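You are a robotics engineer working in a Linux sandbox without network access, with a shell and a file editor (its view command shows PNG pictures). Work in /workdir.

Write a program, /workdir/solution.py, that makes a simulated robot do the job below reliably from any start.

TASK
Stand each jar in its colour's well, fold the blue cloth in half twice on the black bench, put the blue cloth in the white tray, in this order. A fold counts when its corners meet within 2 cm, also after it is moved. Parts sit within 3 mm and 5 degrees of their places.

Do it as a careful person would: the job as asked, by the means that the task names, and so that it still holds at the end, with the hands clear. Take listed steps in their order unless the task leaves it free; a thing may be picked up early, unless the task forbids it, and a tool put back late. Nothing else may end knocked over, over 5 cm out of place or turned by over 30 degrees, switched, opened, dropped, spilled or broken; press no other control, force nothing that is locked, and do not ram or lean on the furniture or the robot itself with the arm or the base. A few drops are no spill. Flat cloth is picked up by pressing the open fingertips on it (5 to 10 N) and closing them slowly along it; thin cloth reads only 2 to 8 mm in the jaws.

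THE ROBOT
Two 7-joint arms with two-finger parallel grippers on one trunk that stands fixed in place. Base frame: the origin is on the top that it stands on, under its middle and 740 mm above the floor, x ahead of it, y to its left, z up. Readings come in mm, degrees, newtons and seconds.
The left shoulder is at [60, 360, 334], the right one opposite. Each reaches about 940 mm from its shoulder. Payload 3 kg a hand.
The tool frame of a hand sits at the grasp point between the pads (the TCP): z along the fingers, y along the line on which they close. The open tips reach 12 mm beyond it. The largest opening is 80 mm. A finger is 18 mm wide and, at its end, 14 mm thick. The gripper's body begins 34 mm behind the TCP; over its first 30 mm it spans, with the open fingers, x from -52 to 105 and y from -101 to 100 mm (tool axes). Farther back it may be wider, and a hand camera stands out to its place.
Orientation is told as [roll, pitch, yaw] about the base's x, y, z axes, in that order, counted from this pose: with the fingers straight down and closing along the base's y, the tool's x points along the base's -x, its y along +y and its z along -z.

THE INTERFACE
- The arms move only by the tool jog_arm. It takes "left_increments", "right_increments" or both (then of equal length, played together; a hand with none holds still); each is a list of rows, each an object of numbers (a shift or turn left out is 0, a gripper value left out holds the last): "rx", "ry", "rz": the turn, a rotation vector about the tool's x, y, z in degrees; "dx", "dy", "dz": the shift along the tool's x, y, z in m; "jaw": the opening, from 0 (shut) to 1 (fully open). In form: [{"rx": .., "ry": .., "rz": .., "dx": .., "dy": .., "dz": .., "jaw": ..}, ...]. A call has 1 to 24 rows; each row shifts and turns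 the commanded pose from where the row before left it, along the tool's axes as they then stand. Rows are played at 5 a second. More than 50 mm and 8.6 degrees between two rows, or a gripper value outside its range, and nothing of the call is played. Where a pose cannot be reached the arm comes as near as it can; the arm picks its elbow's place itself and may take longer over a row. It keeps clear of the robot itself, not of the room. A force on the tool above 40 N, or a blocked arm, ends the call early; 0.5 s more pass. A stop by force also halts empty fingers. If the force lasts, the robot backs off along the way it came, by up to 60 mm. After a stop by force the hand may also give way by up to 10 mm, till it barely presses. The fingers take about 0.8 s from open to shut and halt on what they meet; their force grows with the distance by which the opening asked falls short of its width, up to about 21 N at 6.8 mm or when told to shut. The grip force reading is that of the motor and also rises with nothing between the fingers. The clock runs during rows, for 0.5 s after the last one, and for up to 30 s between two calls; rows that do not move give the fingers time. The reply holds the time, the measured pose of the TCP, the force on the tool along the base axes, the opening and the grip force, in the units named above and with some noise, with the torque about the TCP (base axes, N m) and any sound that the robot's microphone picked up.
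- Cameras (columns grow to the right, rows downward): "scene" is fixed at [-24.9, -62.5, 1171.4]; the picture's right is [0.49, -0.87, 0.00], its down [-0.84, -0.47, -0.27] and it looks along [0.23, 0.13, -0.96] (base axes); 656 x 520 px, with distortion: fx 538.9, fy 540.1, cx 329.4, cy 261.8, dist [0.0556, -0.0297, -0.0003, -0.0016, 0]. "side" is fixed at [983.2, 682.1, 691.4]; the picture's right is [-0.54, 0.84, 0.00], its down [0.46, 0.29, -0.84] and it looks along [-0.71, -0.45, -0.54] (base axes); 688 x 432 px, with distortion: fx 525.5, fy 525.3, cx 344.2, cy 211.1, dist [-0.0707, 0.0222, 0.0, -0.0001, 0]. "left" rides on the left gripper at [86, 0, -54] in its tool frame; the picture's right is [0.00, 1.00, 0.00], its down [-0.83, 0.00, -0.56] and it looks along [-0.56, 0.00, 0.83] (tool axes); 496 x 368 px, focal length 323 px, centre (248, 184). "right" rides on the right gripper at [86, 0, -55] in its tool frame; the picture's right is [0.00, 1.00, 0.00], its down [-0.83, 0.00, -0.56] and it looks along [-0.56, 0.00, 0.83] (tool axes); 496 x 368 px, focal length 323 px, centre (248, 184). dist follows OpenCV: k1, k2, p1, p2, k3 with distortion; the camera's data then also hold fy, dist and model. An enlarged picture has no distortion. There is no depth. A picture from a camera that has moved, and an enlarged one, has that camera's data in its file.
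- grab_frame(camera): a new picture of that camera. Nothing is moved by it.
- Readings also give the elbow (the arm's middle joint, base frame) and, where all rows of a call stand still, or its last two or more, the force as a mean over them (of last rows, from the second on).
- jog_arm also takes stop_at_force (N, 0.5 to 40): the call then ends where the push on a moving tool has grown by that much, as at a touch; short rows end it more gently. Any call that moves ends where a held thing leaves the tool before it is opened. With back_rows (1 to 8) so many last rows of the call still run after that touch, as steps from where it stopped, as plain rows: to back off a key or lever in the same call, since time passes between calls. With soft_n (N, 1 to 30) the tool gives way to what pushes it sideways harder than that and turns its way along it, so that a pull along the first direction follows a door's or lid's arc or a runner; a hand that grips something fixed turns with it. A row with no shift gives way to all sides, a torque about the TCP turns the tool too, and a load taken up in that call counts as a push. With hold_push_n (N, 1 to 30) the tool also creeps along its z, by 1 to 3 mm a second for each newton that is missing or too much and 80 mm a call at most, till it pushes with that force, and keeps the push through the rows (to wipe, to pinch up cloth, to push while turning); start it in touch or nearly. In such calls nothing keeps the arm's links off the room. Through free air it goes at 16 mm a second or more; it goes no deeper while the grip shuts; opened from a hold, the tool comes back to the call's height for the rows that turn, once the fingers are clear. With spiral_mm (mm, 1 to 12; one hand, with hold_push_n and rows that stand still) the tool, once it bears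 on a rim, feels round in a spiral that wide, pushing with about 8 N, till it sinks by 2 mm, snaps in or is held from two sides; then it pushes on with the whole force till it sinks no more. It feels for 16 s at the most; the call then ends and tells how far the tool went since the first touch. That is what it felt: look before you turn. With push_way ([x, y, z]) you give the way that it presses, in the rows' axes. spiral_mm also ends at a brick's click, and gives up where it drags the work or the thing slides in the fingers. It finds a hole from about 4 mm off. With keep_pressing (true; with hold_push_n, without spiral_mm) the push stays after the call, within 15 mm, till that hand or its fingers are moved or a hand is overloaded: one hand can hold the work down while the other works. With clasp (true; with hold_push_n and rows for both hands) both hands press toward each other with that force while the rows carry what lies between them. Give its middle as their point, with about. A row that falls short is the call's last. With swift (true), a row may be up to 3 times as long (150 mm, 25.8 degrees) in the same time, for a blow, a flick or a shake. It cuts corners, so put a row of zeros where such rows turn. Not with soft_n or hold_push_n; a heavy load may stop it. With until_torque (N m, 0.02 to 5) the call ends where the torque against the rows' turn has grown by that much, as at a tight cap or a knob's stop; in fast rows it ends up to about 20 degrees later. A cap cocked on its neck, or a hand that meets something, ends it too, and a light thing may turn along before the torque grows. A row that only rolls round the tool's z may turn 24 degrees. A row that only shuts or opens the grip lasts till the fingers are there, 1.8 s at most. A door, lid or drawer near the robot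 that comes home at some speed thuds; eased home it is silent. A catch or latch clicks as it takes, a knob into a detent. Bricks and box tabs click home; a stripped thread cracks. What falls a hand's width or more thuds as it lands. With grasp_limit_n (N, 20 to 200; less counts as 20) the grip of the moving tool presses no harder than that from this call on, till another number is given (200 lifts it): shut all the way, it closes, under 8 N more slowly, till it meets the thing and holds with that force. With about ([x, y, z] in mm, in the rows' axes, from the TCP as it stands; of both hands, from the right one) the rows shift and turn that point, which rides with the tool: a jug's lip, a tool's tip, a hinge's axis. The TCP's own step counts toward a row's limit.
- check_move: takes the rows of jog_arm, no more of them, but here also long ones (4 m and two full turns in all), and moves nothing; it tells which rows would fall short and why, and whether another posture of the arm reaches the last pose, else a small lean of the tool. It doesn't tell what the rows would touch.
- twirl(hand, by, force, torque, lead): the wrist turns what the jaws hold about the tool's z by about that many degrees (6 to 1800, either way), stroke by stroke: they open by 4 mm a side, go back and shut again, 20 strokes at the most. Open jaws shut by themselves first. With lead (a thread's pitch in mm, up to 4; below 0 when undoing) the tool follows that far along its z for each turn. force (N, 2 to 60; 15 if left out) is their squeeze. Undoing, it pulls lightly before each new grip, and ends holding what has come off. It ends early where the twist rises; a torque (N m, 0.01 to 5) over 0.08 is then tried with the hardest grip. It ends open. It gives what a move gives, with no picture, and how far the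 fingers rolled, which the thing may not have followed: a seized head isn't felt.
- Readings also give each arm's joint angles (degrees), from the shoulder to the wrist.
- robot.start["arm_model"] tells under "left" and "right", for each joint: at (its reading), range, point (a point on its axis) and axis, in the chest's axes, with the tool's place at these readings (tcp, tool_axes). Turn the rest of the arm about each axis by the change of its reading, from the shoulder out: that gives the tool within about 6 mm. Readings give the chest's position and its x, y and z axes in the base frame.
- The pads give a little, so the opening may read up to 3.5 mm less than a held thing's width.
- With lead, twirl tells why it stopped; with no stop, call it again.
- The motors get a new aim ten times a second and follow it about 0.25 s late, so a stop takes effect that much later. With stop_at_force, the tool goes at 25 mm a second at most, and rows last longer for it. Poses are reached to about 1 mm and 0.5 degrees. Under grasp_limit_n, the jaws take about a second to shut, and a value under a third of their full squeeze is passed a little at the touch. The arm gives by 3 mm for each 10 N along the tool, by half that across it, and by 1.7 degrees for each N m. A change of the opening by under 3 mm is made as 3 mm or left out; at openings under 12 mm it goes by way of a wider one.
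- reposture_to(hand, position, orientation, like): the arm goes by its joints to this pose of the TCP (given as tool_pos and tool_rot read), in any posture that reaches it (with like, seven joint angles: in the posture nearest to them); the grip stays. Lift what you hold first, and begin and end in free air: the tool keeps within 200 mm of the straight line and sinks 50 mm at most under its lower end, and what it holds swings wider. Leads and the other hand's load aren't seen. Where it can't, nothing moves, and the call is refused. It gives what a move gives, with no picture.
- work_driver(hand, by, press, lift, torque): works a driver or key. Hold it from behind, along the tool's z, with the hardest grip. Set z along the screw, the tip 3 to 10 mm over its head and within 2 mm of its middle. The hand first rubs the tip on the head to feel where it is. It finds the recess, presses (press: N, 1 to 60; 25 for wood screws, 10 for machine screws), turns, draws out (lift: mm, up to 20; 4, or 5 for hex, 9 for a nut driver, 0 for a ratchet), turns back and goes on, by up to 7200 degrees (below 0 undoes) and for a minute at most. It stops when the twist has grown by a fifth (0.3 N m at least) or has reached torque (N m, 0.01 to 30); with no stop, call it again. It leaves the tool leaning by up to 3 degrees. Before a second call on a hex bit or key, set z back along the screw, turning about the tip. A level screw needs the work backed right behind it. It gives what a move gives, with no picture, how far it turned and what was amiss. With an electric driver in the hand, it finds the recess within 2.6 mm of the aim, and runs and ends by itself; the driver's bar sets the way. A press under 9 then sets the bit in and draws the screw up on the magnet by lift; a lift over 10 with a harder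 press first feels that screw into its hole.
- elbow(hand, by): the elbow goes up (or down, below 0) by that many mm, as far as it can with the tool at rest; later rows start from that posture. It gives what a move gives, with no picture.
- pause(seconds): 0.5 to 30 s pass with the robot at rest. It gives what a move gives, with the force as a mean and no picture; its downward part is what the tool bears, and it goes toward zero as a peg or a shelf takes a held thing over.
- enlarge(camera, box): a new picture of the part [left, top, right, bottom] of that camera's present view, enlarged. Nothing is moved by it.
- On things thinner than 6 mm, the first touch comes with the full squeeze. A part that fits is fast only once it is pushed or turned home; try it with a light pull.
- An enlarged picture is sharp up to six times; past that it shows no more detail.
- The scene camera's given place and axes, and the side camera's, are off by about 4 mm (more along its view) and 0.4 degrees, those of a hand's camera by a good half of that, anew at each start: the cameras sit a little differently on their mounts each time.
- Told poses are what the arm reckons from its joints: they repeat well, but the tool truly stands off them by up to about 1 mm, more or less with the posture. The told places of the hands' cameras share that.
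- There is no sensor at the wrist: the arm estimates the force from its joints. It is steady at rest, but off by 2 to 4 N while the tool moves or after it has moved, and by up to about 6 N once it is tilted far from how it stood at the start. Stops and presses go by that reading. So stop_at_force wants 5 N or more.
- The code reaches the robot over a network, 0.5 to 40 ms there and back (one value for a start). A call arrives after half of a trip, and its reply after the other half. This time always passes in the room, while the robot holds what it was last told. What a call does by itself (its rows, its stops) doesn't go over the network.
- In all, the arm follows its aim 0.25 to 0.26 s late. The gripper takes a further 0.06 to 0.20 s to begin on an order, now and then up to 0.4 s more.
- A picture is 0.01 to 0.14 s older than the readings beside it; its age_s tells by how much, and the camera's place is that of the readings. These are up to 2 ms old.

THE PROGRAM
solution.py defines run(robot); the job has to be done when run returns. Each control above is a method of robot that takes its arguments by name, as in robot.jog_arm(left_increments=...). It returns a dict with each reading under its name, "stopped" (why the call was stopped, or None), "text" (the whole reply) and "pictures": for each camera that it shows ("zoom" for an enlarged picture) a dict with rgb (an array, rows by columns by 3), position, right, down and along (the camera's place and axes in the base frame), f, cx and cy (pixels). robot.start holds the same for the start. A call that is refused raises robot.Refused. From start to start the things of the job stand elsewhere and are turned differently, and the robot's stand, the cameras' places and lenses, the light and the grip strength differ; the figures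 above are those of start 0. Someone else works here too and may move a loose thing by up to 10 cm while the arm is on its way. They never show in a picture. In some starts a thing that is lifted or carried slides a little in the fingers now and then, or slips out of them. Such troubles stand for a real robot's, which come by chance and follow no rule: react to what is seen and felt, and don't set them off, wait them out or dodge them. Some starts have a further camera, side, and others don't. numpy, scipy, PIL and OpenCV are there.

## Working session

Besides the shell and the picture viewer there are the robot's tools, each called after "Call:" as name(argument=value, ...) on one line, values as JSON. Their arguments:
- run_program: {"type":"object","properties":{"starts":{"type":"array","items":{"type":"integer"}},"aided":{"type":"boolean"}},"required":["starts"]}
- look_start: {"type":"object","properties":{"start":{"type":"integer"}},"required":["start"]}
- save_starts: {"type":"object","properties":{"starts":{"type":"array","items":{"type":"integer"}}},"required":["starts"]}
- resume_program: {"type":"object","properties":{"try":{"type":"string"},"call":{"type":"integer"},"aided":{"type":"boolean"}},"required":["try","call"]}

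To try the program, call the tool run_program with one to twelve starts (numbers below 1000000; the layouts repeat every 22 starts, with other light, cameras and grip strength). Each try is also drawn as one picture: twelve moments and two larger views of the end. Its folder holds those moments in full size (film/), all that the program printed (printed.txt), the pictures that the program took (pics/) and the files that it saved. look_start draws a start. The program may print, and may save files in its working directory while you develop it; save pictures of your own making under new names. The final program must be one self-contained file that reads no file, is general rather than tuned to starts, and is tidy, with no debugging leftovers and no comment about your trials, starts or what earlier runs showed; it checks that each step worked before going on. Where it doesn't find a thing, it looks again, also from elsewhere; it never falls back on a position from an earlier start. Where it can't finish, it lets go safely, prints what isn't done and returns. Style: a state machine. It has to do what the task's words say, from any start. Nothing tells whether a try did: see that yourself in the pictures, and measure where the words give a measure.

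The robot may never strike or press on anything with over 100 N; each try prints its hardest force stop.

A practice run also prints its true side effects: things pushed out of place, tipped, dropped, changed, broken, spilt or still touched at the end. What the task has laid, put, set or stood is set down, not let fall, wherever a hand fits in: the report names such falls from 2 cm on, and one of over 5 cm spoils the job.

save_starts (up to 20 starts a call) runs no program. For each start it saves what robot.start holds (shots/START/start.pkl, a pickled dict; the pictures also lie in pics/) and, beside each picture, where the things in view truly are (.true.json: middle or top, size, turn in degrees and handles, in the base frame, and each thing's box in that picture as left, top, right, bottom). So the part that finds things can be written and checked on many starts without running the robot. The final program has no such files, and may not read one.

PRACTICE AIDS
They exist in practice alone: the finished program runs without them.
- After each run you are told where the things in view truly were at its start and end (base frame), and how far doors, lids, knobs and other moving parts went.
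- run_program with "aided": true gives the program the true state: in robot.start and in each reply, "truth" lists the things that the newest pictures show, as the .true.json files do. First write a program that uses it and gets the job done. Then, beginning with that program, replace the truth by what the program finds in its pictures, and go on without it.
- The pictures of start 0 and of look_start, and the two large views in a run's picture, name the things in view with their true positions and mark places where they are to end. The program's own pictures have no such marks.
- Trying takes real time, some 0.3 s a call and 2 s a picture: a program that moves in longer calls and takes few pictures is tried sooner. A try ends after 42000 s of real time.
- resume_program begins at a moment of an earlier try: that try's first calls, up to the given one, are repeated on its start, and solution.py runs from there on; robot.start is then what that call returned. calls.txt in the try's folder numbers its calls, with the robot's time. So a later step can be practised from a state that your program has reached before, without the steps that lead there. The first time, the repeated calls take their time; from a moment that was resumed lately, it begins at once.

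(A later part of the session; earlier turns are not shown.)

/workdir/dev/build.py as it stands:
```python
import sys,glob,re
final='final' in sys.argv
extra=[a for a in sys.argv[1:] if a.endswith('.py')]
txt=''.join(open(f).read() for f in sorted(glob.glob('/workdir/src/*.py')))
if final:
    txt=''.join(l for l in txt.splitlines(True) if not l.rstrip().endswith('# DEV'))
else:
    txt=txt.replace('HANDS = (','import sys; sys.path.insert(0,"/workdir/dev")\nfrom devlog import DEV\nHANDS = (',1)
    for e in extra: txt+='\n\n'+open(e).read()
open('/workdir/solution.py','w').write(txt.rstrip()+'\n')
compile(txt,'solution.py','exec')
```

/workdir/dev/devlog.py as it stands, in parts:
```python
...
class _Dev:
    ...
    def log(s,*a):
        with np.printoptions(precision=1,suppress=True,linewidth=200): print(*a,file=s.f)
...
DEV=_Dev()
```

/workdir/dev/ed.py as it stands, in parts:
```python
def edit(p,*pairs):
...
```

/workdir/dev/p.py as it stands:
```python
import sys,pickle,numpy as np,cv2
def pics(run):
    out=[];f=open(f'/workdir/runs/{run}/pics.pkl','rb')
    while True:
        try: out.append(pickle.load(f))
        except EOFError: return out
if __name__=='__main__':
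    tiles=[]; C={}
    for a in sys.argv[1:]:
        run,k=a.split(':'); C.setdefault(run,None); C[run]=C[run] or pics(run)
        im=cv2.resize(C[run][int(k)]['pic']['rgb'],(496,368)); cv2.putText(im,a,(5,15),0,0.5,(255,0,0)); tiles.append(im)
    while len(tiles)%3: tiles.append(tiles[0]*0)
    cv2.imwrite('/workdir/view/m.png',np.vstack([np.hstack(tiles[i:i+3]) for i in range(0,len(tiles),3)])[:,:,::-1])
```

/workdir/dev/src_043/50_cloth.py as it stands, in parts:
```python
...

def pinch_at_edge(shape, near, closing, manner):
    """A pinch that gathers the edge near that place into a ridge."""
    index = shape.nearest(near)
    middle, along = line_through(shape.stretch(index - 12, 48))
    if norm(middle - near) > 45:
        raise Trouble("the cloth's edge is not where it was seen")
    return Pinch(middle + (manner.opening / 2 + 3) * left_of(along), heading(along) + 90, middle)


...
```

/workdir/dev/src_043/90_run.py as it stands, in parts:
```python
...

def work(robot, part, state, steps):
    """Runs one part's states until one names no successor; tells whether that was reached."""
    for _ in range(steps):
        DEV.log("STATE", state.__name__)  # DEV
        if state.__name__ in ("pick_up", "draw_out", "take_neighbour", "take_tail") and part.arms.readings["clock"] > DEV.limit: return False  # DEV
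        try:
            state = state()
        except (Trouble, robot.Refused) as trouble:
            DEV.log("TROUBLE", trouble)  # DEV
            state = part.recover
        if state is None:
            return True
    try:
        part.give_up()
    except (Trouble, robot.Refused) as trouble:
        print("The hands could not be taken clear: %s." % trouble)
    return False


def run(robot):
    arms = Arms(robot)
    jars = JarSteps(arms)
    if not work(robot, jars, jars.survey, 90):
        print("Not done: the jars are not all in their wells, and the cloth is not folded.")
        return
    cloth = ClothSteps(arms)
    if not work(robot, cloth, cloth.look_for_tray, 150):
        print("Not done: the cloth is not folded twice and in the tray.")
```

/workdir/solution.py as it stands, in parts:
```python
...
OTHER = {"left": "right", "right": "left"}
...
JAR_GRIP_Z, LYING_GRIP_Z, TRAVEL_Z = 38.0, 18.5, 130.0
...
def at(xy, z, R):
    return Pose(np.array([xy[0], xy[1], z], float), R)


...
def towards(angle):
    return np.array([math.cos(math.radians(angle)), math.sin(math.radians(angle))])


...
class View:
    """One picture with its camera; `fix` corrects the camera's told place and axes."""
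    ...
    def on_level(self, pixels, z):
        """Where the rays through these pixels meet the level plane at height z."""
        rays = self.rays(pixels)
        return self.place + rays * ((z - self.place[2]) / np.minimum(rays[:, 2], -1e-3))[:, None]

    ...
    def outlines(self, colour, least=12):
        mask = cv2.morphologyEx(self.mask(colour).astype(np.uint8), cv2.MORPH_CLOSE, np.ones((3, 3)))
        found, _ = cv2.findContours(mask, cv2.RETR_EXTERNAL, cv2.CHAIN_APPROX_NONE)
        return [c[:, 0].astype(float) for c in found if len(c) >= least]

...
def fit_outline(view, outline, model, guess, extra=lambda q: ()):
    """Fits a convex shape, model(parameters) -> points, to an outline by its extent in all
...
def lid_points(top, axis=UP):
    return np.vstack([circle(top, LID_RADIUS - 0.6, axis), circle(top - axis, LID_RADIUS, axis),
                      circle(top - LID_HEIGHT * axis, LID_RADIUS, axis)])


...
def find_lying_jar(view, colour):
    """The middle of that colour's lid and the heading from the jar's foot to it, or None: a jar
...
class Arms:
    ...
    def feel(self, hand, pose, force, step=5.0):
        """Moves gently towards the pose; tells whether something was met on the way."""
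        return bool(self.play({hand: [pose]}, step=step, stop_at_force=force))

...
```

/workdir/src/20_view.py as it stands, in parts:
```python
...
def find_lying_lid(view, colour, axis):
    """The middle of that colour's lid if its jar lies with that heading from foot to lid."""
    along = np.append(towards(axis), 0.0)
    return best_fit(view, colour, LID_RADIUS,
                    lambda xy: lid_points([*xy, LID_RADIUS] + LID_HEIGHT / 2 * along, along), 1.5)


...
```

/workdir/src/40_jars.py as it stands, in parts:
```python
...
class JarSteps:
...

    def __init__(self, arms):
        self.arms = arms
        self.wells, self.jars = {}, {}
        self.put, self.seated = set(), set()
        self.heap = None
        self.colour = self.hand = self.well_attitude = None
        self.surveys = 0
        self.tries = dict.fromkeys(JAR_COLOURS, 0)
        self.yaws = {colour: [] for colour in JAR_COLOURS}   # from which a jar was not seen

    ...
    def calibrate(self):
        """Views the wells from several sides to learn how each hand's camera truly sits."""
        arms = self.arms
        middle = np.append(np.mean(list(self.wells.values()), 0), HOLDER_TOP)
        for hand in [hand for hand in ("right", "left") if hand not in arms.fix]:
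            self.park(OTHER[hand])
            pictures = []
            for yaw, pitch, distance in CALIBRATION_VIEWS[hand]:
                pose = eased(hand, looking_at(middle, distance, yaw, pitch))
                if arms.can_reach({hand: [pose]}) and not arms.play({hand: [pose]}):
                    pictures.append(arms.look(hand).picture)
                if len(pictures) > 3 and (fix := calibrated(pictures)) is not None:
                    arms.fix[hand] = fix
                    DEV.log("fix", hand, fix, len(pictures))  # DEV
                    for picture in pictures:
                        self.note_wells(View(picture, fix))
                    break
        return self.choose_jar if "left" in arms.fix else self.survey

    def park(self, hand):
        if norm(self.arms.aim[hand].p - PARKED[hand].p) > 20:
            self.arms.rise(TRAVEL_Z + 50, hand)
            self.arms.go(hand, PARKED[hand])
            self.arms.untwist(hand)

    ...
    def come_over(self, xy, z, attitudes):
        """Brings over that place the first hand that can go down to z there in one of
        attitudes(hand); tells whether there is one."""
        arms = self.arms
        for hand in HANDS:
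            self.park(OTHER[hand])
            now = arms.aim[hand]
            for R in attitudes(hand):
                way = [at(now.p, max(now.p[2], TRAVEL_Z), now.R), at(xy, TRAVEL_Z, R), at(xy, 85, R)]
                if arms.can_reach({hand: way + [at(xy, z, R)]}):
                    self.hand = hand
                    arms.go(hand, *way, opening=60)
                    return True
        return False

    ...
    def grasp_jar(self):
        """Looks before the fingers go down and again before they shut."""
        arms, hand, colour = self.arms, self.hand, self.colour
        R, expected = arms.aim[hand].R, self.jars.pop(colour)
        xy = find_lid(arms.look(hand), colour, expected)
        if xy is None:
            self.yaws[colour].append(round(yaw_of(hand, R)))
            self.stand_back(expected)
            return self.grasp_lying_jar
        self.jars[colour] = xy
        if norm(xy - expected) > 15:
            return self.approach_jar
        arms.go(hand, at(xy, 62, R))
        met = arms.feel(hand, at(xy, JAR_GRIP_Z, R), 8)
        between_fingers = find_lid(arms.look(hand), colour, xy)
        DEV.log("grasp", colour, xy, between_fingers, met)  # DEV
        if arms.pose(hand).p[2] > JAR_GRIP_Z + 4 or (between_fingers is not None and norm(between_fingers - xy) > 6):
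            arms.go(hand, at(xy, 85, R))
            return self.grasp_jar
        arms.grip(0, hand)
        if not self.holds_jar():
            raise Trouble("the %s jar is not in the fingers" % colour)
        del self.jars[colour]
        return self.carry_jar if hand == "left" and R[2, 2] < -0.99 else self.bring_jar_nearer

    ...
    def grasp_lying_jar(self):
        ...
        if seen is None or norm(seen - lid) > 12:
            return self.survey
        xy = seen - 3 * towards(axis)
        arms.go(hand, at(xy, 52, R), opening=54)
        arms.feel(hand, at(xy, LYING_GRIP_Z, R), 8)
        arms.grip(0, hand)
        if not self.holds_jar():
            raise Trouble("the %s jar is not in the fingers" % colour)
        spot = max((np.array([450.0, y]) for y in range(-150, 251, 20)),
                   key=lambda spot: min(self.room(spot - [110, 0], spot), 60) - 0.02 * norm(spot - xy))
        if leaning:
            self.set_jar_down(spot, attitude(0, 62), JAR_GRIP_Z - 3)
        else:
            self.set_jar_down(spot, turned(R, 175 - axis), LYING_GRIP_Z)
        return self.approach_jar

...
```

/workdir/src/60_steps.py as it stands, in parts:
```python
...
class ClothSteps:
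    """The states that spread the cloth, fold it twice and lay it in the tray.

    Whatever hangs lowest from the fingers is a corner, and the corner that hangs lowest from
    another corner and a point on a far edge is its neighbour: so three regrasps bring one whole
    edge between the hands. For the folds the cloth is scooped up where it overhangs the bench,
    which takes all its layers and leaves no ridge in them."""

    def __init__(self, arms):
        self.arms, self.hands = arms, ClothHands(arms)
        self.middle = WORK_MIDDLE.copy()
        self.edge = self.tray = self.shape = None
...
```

```bash
cd /workdir; grep -v "^  pic" runs/044_start16/log.txt | sed 's/ F\[[^]]*\]//g; s/ q\[[^]]*\]//g; s/ R \[49[0-9],-[56][0-9]*,[34][0-9]*\]\[0,0,0\] o[0-9.]*//' | cut -c1-150 | head -110
```

```text
STATE survey
  t126.3 (301s) L [197,-87,181][0,0,-120] o46.2 
  t129.9 (6s) L [442,419,360][0,34,0] o60.5 R [440,-109,361][0,34,0] o60.1 
  t132.4 (4s) L [442,419,360][0,34,0] o60.5 R [440,-110,362][0,34,0] o60.1 
untwisted right [-1.7, 2.2, 28.5, 110.4, 13.9, 98.3, 25.3] [33.340707346477004, 0, 0, 135, 0, 45, 33.340707346477004]
survey ['purple', 'green', 'yellow', 'red'] ['purple'] {'green', 'red', 'yellow'}
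STATE calibrate
STATE choose_jar
STATE approach_jar
  t135.5 (6s) L [442,419,360][0,34,0] o60.5 
  t140.4 (8s) L [304,-267,82][0,0,-105] o60.5 
STATE grasp_jar
  t142.9 (4s) L [301,-281,187][0,25,-105] o60.5 
STATE grasp_lying_jar
  t148.3 (9s) L [490,596,405][0,0,0] o60.5 
  t154.1 (8s) L [490,596,405][0,-1,0] o60.5 
untwisted left [-29.9, -12.8, 1.0, 122.1, 0.2, 70.0, -28.9] [-28.771868941883618, 0, 0, 135, 0, 45, -28.76977454465544]
  t159.1 (8s) L [302,-262,86][0,0,-74] o60.5 
lying [ 303.8 -265.4] -74.00000000000001 None False left
STATE survey
  t160.1 (2s) L [302,-262,179][0,0,-74] o60.5 
  t162.8 (4s) L [510,203,299][0,34,0] o60.5 R [510,-260,301][0,34,0] o60.1 
survey ['purple', 'green', 'yellow', 'red'] ['purple'] {'green', 'red', 'yellow'}
STATE calibrate
STATE choose_jar
STATE approach_jar
  t165.8 (6s) L [510,202,299][0,34,0] o60.5 
  t169.9 (6s) L [300,-263,83][0,0,-90] o60.5 
STATE grasp_jar
  t171.3 (3s) L [303,-281,189][0,25,-90] o60.5 
STATE grasp_lying_jar
  t176.7 (8s) L [490,599,398][0,0,0] o60.5 
  t181.7 (8s) L [304,-264,88][0,0,-76] o60.5 
lying [ 304.6 -265.7] -76.00000000000001 None False left
STATE survey
  t183.4 (3s) L [306,-262,179][0,0,-76] o60.5 
  t188.3 (7s) L [380,539,399][0,34,0] o60.5 R [380,60,402][0,34,0] o60.1 
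survey ['purple', 'green', 'yellow', 'red'] ['purple'] {'green', 'red', 'yellow'}
STATE calibrate
STATE choose_jar
STATE approach_jar
  t192.7 (8s) L [380,540,399][0,34,0] o60.5 R [489,-598,398][0,0,0] o60.1 
  t198.0 (8s) L [307,-272,85][0,0,-120] o60.5 R [489,-598,398][0,0,0] o60.1 
STATE grasp_jar
   check left hand would fall short: row 2 (row 2: the arm would meet the other arm; short by 26.0 mm and 6.0 degrees; no clear posture reaches the la
  t201.0 (6s) L [314,-284,188][0,25,-60] o60.5 R [489,-598,398][0,0,0] o60.1 
STATE grasp_lying_jar
  t205.8 (9s) L [489,601,399][0,0,0] o60.5 R [489,-598,398][0,0,0] o60.1 
  t211.5 (9s) L [306,-262,86][0,0,-80] o60.5 R [489,-598,398][0,0,0] o60.1 
lying [ 304.6 -265. ] -80.00000000000003 [ 304.4 -265.6] False left
  t213.6 (4s) L [303,-263,52][0,0,-80] o54.2 R [489,-598,398][0,0,0] o60.1 
  t215.5 (4s) L [302,-263,19][0,0,-80] o54.2 R [489,-598,398][0,0,0] o60.1 
  t217.1 (5s) L [302,-263,19][0,0,-80] o32.5 R [489,-598,398][0,0,0] o60.1 
  t220.8 (11s) L [451,-150,28][0,0,176] o32.5 R [489,-598,398][0,0,0] o60.1 
  t222.5 (5s) L [451,-150,19][0,0,175] o32.5 R [489,-598,398][0,0,0] o60.1 
  t223.7 (2s) L [451,-150,18][0,0,175] o59.8 R [489,-598,398][0,0,0] o60.1 
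  t224.4 (1s) L [451,-150,62][0,0,175] o59.8 R [489,-598,398][0,0,0] o60.1 
  t225.3 (1s) L [450,-150,130][0,0,175] o59.8 R [489,-598,398][0,0,0] o60.1 
STATE approach_jar
  t229.1 (7s) L [450,-151,85][0,0,-75] o59.8 R [489,-598,398][0,0,0] o60.1 
STATE grasp_jar
  t230.3 (3s) L [455,-165,188][0,25,-75] o59.8 R [489,-598,398][0,0,0] o60.1 
STATE grasp_lying_jar
  t233.5 (6s) L [456,-150,85][0,-24,-2] o59.8 R [489,-598,398][0,0,0] o60.1 
lying [ 450.9 -149.8] 178.0 [ 451.5 -149.3] True left
  t234.7 (3s) L [456,-149,52][0,-24,-2] o53.6 R [489,-598,398][0,0,0] o60.1 
  t236.6 (3s) L [455,-150,18][0,-24,-2] o53.6 R [489,-598,398][0,0,0] o60.1 
  t238.3 (4s) L [455,-150,18][0,-24,-2] o32.9 R [489,-598,398][0,0,0] o60.1 
  t241.6 (13s) L [450,-150,45][0,62,0] o32.9 R [489,-598,398][0,0,0] o60.1 
  t243.5 (7s) L [450,-149,35][0,62,0] o32.9 R [489,-598,398][0,0,0] o60.1 
  t244.8 (3s) L [450,-149,35][0,62,0] o59.8 R [489,-598,398][0,0,0] o60.1 
  t245.5 (2s) L [450,-149,35][0,62,0] o59.8 R [489,-598,398][0,0,0] o60.1  left hand out of reach, approached as far as the arm can=row 1 (row 1: the 
SHORT 1 ['clock: 245.5', 'left hand out of reach, approached as far as the arm can: row 1 (row 1: the arm is stretched; short by 46.0 mm and 0.0 degre
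TROUBLE a move ended early: fell short
STATE recover
  t246.6 (3s) L [450,-149,35][0,62,0] o49.9 R [489,-598,398][0,0,0] o60.1 
STATE survey
  t248.2 (3s) L [450,-149,180][1,62,1] o49.9 R [489,-598,398][0,0,0] o60.1 
  t251.6 (6s) L [398,260,440][0,34,0] o59.8 R [401,-202,440][0,34,0] o60.1 
survey ['purple', 'green', 'yellow', 'red'] ['purple'] {'green', 'red', 'yellow'}
STATE calibrate
STATE choose_jar
STATE approach_jar
  t255.1 (7s) L [398,260,440][0,34,0] o59.8 
  t259.4 (7s) L [448,-149,83][0,0,-135] o59.8 R [489,-599,401][0,0,0] o60.1 
STATE grasp_jar
  t260.2 (2s) L [450,-148,61][0,0,-135] o59.8 
  t261.7 (2s) L [450,-148,38][0,0,-135] o59.8 
grasp purple [ 449.5 -149.2] [ 450.9 -147.7] False
  t263.4 (4s) L [450,-148,37][0,0,-135] o33.5 
STATE carry_jar
  t265.6 (5s) L [286,-209,74][0,0,-120] o0.0 R [489,-599,401][0,0,0] o60.1 stopped in row 9 (left hand): the held thing left the tool; the commanded p
TROUBLE a move ended early: stopped in row 9 (left hand): the held thing left the tool; the commanded pose is now the measured one
STATE recover
  t266.9 (3s) L [286,-209,73][0,0,-120] o50.2 
STATE survey
  t268.0 (2s) L [286,-209,180][0,0,-120] o50.2 
  t272.3 (7s) L [440,419,360][0,34,0] o60.5 R [440,-112,361][0,34,0] o60.1 
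survey ['purple', 'green', 'yellow', 'red'] ['purple'] {'green', 'red', 'yellow'}
STATE calibrate
STATE choose_jar
STATE approach_jar
  t276.1 (8s) L [440,419,360][0,34,0] o60.5 R [488,-598,400][0,0,0] o60.1 
  t281.2 (8s) L [322,-188,86][0,0,-135] o60.5 R [488,-598,400][0,0,0] o60.1 
STATE grasp_jar
  t282.0 (2s) L [324,-187,62][0,0,-135] o60.5 R [488,-598,400][0,0,0] o60.1 
  t283.7 (3s) L [324,-187,39][0,0,-135] o60.5 R [488,-598,400][0,0,0] o60.1 
grasp purple [ 323.8 -187.4] [ 324.5 -186.1] False
  t285.6 (5s) L [323,-187,39][0,0,-135] o32.9 R [488,-598,400][0,0,0] o60.1 
STATE carry_jar
```

View /workdir/runs/044_start16/film.png

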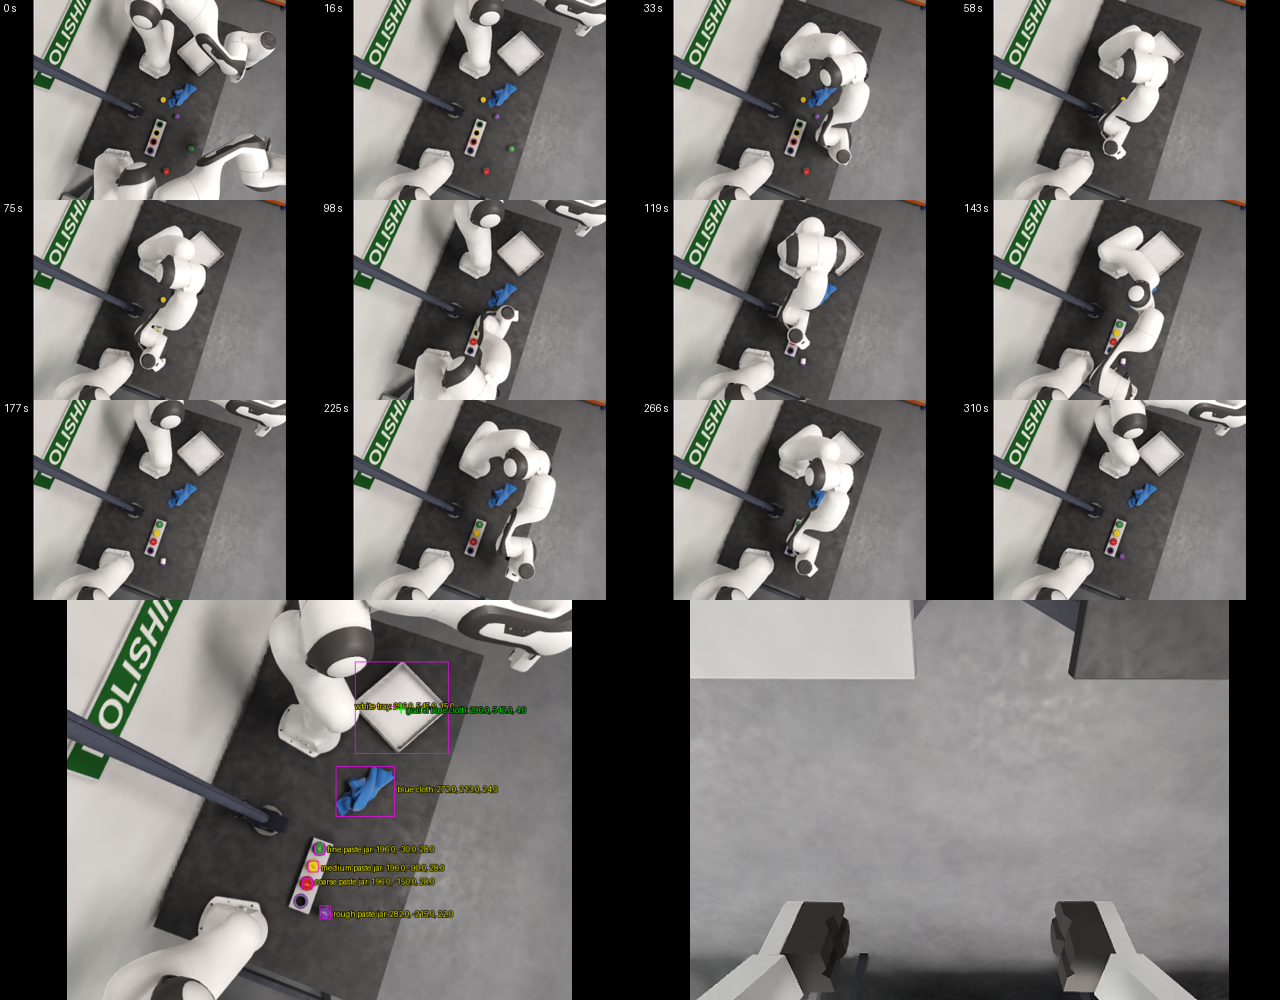

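```bash
cd /workdir; grep -v "^  pic" runs/044_start16/log.txt | sed 's/ R \[4[89][0-9],-[56][0-9]*,[34][0-9]*\].*q\[[^]]*\]//' | cut -c1-190 | sed -n 108,135p; grep -c "held thing left" runs/0[0-4]*/log.txt | grep -v ":0" | tr '\n' ' '; for f in $(grep -l "held thing left" runs/0[0-4]*/log.txt); do awk -v f=$(basename $(dirname $f)) '/^STATE/{s=$2} /^grasp /{g=$2} /^  t.*held thing left/{ if (s ~ /jar/) print f, s, g, $1, $4}' $f; done; python3 - <<'EOF'
import sys; sys.path.insert(0,'/workdir/dev')
from p import pics
P=pics('044_start16')
for k,p in enumerate(P):
    t=[t for t in p['truth'] or [] if 'rough' in t['name']]
    if t: print(k,p['read']['clock'],t[0]['centre'],t[0]['tilt'],end='; ')
EOF
```

```text
grasp purple [ 323.8 -187.4] [ 324.5 -186.1] False
  t285.6 (5s) L [323,-187,39][0,0,-135] F[1,0,2] o32.9 q[28,45,36,111,-43,38,-44] 
STATE carry_jar
  t287.3 (4s) L [235,-211,76][0,0,-120] F[2,0,-1] o0.0 q[36,39,38,114,-38,39,-23] stopped in row 6 (left hand): the held thing left the tool; the commanded pose is now the measured one
TROUBLE a move ended early: stopped in row 6 (left hand): the held thing left the tool; the commanded pose is now the measured one
STATE recover
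  t288.6 (2s) L [235,-211,76][0,0,-120] F[2,0,-1] o49.9 q[36,39,38,114,-37,39,-23] 
STATE survey
  t289.7 (2s) L [235,-211,180][0,0,-120] F[0,1,-2] o49.9 q[29,27,47,116,-27,48,-30] 
  t294.0 (8s) L [511,200,300][0,34,0] F[2,-3,-2] o60.1 q[-2,11,19,108,6,94,16] R [510,-261,300][0,34,0] F[2,-3,0] o60.1 q[-4,8,14,111,4,94,10] 
survey ['purple', 'green', 'yellow', 'red'] ['purple'] {'green', 'red', 'yellow'}
STATE calibrate
STATE choose_jar
STATE approach_jar
  t297.1 (7s) L [511,200,300][0,34,0] F[2,-3,-2] o60.1 q[-2,11,19,108,6,94,16] 
  t302.9 (13s) L [282,-215,85][0,0,-165] F[0,-1,-1] o60.1 q[28,43,44,110,-42,44,-70] 
  t303.9 (2s) L [282,-215,85][0,0,-165] F[-1,-1,-1] o49.9 q[28,43,44,110,-42,44,-70] 
  t304.9 (2s) L [282,-215,180][0,0,-165] F[0,-2,0] o49.9 q[22,34,52,110,-34,52,-75] 
  t309.6 (10s) L [487,602,399][0,0,0] F[1,-2,-1] o49.9 q[-54,-13,23,122,6,70,-34] 
runs/009_start7/log.txt:1 runs/016_start0/log.txt:1 runs/030_start3/log.txt:1 runs/031_start0/log.txt:1 runs/031_start1/log.txt:1 runs/031_start12/log.txt:2 runs/031_start4/log.txt:2 runs/032_start3/log.txt:2 runs/032_start4/log.txt:2 runs/032_start8/log.txt:2 runs/032_start9/log.txt:1 runs/038_start3/log.txt:1 runs/038_start6/log.txt:1 runs/041_start2/log.txt:1 runs/043_start13/log.txt:2 runs/043_start14/log.txt:1 runs/043_start16/log.txt:2 runs/044_start16/log.txt:4 031_start12 carry_jar green t26.9 [280,-28,98][0,0,-120]
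031_start4 carry_jar purple t73.1 [250,44,101][0,0,-147]
032_start4 carry_jar purple t90.3 [274,-131,93][0,0,-131]
032_start8 carry_jar yellow t82.0 [196,-89,75][0,0,-120]
043_start16 carry_jar purple t74.3 [207,-210,74][0,0,-120]
044_start16 carry_jar purple t265.6 [286,-209,74][0,0,-120]
044_start16 carry_jar purple t287.3 [235,-211,76][0,0,-120]
0 132.4 [299.0, -249.0, 17.0] 88; 1 132.4 [299.0, -249.0, 17.0] 88; 2 140.4 [299.0, -249.0, 17.0] 88; 3 142.9 [299.0, -249.0, 17.0] 88; 4 159.1 [299.0, -249.0, 17.0] 88; 5 162.8 [299.0, -249.0, 17.0] 88; 6 162.8 [299.0, -249.0, 17.0] 88; 7 169.9 [299.0, -249.0, 17.0] 88; 8 171.3 [299.0, -249.0, 17.0] 88; 9 181.7 [299.0, -249.0, 17.0] 88; 10 188.3 [299.0, -249.0, 17.0] 88; 11 188.3 [299.0, -249.0, 17.0] 88; 12 198.0 [299.0, -249.0, 17.0] 88; 13 201.0 [299.0, -249.0, 17.0] 88; 14 211.5 [299.0, -249.0, 17.0] 88; 15 229.1 [466.0, -151.0, 16.0] 88; 16 230.3 [466.0, -151.0, 16.0] 88; 17 233.5 [466.0, -151.0, 16.0] 88; 18 251.6 [449.0, -150.0, 22.0] 0; 19 251.6 [449.0, -150.0, 22.0] 0; 20 259.4 [449.0, -150.0, 22.0] 0; 21 261.7 [449.0, -150.0, 22.0] 0; 22 272.3 [323.0, -188.0, 22.0] 0; 23 272.3 [323.0, -188.0, 22.0] 0; 24 281.2 [323.0, -188.0, 22.0] 0; 25 283.7 [323.0, -188.0, 22.0] 0; 26 294.0 [282.0, -215.0, 22.0] 0; 27 294.0 [282.0, -215.0, 22.0] 0; 
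```

```bash
cd /workdir; python3 dev/build.py; cat > /tmp/t.py <<'EOF'
import sys; sys.path[:0]=['/workdir','/workdir/dev']
import os; os.chdir('/tmp')
from p import pics
import solution as S, numpy as np
P=pics('044_start16')
for k,axis in ((4,-74),(9,-76),(14,-80),(17,178),(2,-74),(7,-74),(12,-74)):
    v=S.View(P[k]['pic'],P[k]['fix']); along=np.append(S.towards(axis),0)
    m=lambda xy: S.lid_points([*xy,17]+5*along,along)
    print(k,[(np.round(x,1).tolist(),round(e,1)) for x,e in (S.fit_outline(v,o,m,v.on_level(o,17).mean(0)[:2]) for o in v.outlines('purple'))], S.find_lying_jar(v,'purple'))
EOF
python3 /tmp/t.py; python3 dev/p.py 044_start16:4 044_start16:14 044_start16:17
```

```text
4 [([304.7, -265.0], 1.6), ([249.7, -221.8], 20.9), ([209.8, -220.4], inf)] (array([ 306.76641846, -272.0617981 ]), -74.00000000000001)
9 [([304.3, -265.1], 1.6), ([237.9, -220.6], 13.4), ([210.1, -219.9], inf)] (array([ 306.27542114, -271.98788452]), -76.00000000000001)
14 [([304.4, -265.6], 1.1), ([250.0, -223.0], 22.0), ([211.2, -215.4], inf)] (array([ 306.47369385, -272.37957764]), -74.00000000000001)
17 [([451.5, -149.3], 0.2)] None
2 [([304.0, -265.7], 0.9), ([206.2, -224.1], inf), ([232.5, -213.5], 14.5)] (array([ 305.34484863, -271.09841919]), -74.00000000000001)
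7 [([304.5, -265.7], 1.3), ([209.2, -217.7], inf), ([221.3, -232.4], 23.9)] (array([ 306.59051514, -272.36730957]), -74.00000000000001)
12 [([200.1, -225.0], inf), ([304.3, -265.2], 0.6), ([238.8, -210.0], 14.6)] (array([ 304.43118286, -269.11279297]), -74.00000000000001)
```

View /workdir/view/m.png

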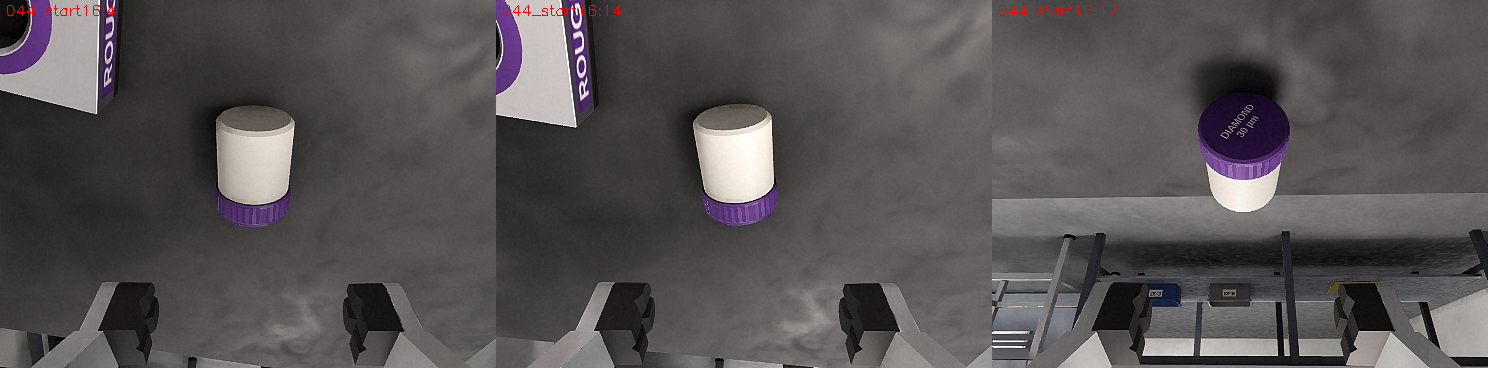

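```bash
cd /workdir; cat > /tmp/e1.py <<'EOF'
import sys; sys.path.insert(0,'dev')
from ed import edit
edit('20_view.py',('LID_HEIGHT / 2 * along, along), 1.5)','LID_HEIGHT / 2 * along, along), 4.0)'))
edit('40_jars.py',
('''            self.park(OTHER[hand])
            now = arms.aim[hand]
            for R in attitudes(hand):
''','''            now = arms.aim[hand]
            for R in attitudes(hand):
                self.park(OTHER[hand])
'''),
('for y in range(-150, 251, 20)),','for y in range(-70, 251, 20)),'))
edit('90_run.py',
('''def work(robot, part, state, steps):
    """Runs one part's states until one names no successor; tells whether that was reached."""
''','''def work(robot, part, state, steps):
    """Runs one part's states until one names no successor; tells whether that was reached."""
    setbacks = (Trouble, robot.Refused, ValueError, IndexError)  # the last two: a senseless picture
'''),
('''        except (Trouble, robot.Refused) as trouble:
            DEV.log("TROUBLE", trouble)  # DEV
''','''        except setbacks as setback:
            print("Setback in %s: %s" % (state.__name__, setback))
            DEV.log("TROUBLE", repr(setback))  # DEV
'''),
('''    except (Trouble, robot.Refused) as trouble:
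        print("The hands could not be taken clear: %s." % trouble)''','''    except setbacks as setback:
        print("The hands could not be taken clear: %s" % setback)'''),
('jars.survey, 90)','jars.survey, 180)'))
edit('60_steps.py',
(('''    Whatever hangs lowest from the fingers is a corner''','''    def __init__(self, arms):'''),
'''    Whatever trails farthest from the fingers is a corner. Held by a corner and an edge and drawn
    in over the bench's edge, the cloth shows that corner's neighbour; the hands then go round it
    from corner to corner till a whole edge lies flat at the front. For the folds the cloth is
    scooped up where it overhangs the bench, which takes all its layers and leaves no ridge."""

'''))
EOF
python3 /tmp/e1.py; python3 dev/build.py final; python3 -m pyflakes solution.py 2>&1 | head; grep -n "DEV" solution.py; wc -l solution.py; awk 'length>115' solution.py | wc -l; python3 - <<'EOF'
import ast,re
s=open('/workdir/solution.py').read(); t=ast.parse(s)
names=[n.name for n in ast.walk(t) if isinstance(n,(ast.FunctionDef,ast.ClassDef))]+[x.id for n in t.body if isinstance(n,ast.Assign) for g in n.targets for x in ast.walk(g) if isinstance(x,ast.Name)]
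print([n for n in names if len(re.findall(r'\b'+n+r'\b',s))<2])
attrs=set(re.findall(r'self\.(\w+)',s)); print([a for a in attrs if len(re.findall(r'\.'+a+r'\b',s))<2 and a not in names])
for f in ast.walk(t):
    if isinstance(f,ast.FunctionDef):
        st={n.id for n in ast.walk(f) if isinstance(n,ast.Name) and isinstance(n.ctx,ast.Store)}|{a.arg for a in f.args.args}
        ld={n.id for n in ast.walk(f) if isinstance(n,ast.Name) and isinstance(n.ctx,ast.Load)}
        if st-ld-{'_','self'}: print(f.name,st-ld)
EOF
cat dev/build.py; cat dev/mock.py | head -30
```

```text
python3.13: No module named pyflakes
1599 solution.py
11
[]
['well_attitude']
pinch_at_edge {'closing'}
grasp_jar {'met'}
import sys,glob,re
final='final' in sys.argv
extra=[a for a in sys.argv[1:] if a.endswith('.py')]
txt=''.join(open(f).read() for f in sorted(glob.glob('/workdir/src/*.py')))
if final:
    txt=''.join(l for l in txt.splitlines(True) if not l.rstrip().endswith('# DEV'))
else:
    txt=txt.replace('HANDS = (','import sys; sys.path.insert(0,"/workdir/dev")\nfrom devlog import DEV\nHANDS = (',1)
    for e in extra: txt+='\n\n'+open(e).read()
open('/workdir/solution.py','w').write(txt.rstrip()+'\n')
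compile(txt,'solution.py','exec')
# dry run of states against a robot that follows every row; pictures are stand-ins
import sys,os,pickle; sys.path.insert(0,'/workdir'); sys.path.insert(0,'/workdir/dev'); os.makedirs('/tmp/mk',exist_ok=True); os.chdir('/tmp/mk')
import numpy as np, solution as S
from scipy.spatial.transform import Rotation as Ro
class Robot:
    class Refused(Exception): pass
    def __init__(s):
        s.start=pickle.load(open('/workdir/shots/0/start.pkl','rb')); s.r={k:v for k,v in s.start.items() if k.startswith(('left_','right_','clock'))}; s.r.update(text='',stopped=None)
    def jog_arm(s,**k):
        for h in S.HANDS:
            ro,pi,ya=s.r[h+'_tool_rot']; R=S.attitude(ya,pi,ro); p=np.array(s.r[h+'_tool_pos'],float)
            for w in k.get(h+'_increments',[]):
                d=np.array([w.get(a,0) for a in ('dx','dy','dz')])*1000; t=[w.get(a,0) for a in ('rx','ry','rz')]
                assert np.linalg.norm(d)<=50 and np.linalg.norm(t)<=8.6,(d,t)
                p=p+R@d; R=R@Ro.from_rotvec(t,degrees=True).as_matrix()
                if 'jaw' in w: s.r[h+'_opening']=max(4.5,80*w['jaw'])
            s.r[h+'_tool_pos']=p.tolist(); s.r[h+'_tool_rot']=Ro.from_matrix(R@np.diag([-1,1,-1.])).as_euler('xyz',degrees=True).tolist()
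        s.r['clock']+=0.5+0.2*len(k.get('left_increments') or k['right_increments']); return dict(s.r)
    def grab_frame(s,camera): return dict(s.r,pictures=s.start['pictures'])
    def pause(s,**k): return dict(s.r)
    elbow=pause
    def check_move(s,**k): return dict(text='')
def rect(x0,x1,y0,y1):
    c=np.array([[x1,y0],[x1,y1],[x0,y1],[x0,y0],[x1,y0]],float); return S.Shape(np.vstack([np.linspace(a,b,150,endpoint=False) for a,b in zip(c,c[1:])]))
if __name__=='__main__':
    A=S.Arms(Robot()); C=S.ClothSteps(A); C.edge=529.5
    S.find_lower_corner=lambda v,near,o,z: near+2
    shapes=[rect(340,496,-126,186),rect(205,517,27,183),rect(340,496,27,183),rect(340,496,27,183),rect(340,496,27,183)]
    def vc(d): C.shape=shapes.pop(0)
    C.view_cloth=vc; C.shape=rect(210,520,-140,172); st=C.take_front_edge
```

```bash
cd /workdir; cat > /tmp/e1.py <<'EOF'
import sys; sys.path.insert(0,'dev')
from ed import edit
edit('40_jars.py',('self.colour = self.hand = self.well_attitude = None','self.colour = self.hand = None'),
('        met = arms.feel(hand, at(xy, JAR_GRIP_Z, R), 8)','        arms.feel(hand, at(xy, JAR_GRIP_Z, R), 8)'),
('between_fingers, met)','between_fingers)'))
edit('50_cloth.py',('def pinch_at_edge(shape, near, closing, manner):','def pinch_at_edge(shape, near, _closing, manner):'))
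EOF
python3 /tmp/e1.py; python3 dev/build.py; python3 dev/mock.py | tail -3; python3 dev/build.py final; cp solution.py dev/final_045.py; grep -c DEV solution.py; grep -n "open(" solution.py
```

```text
0
```

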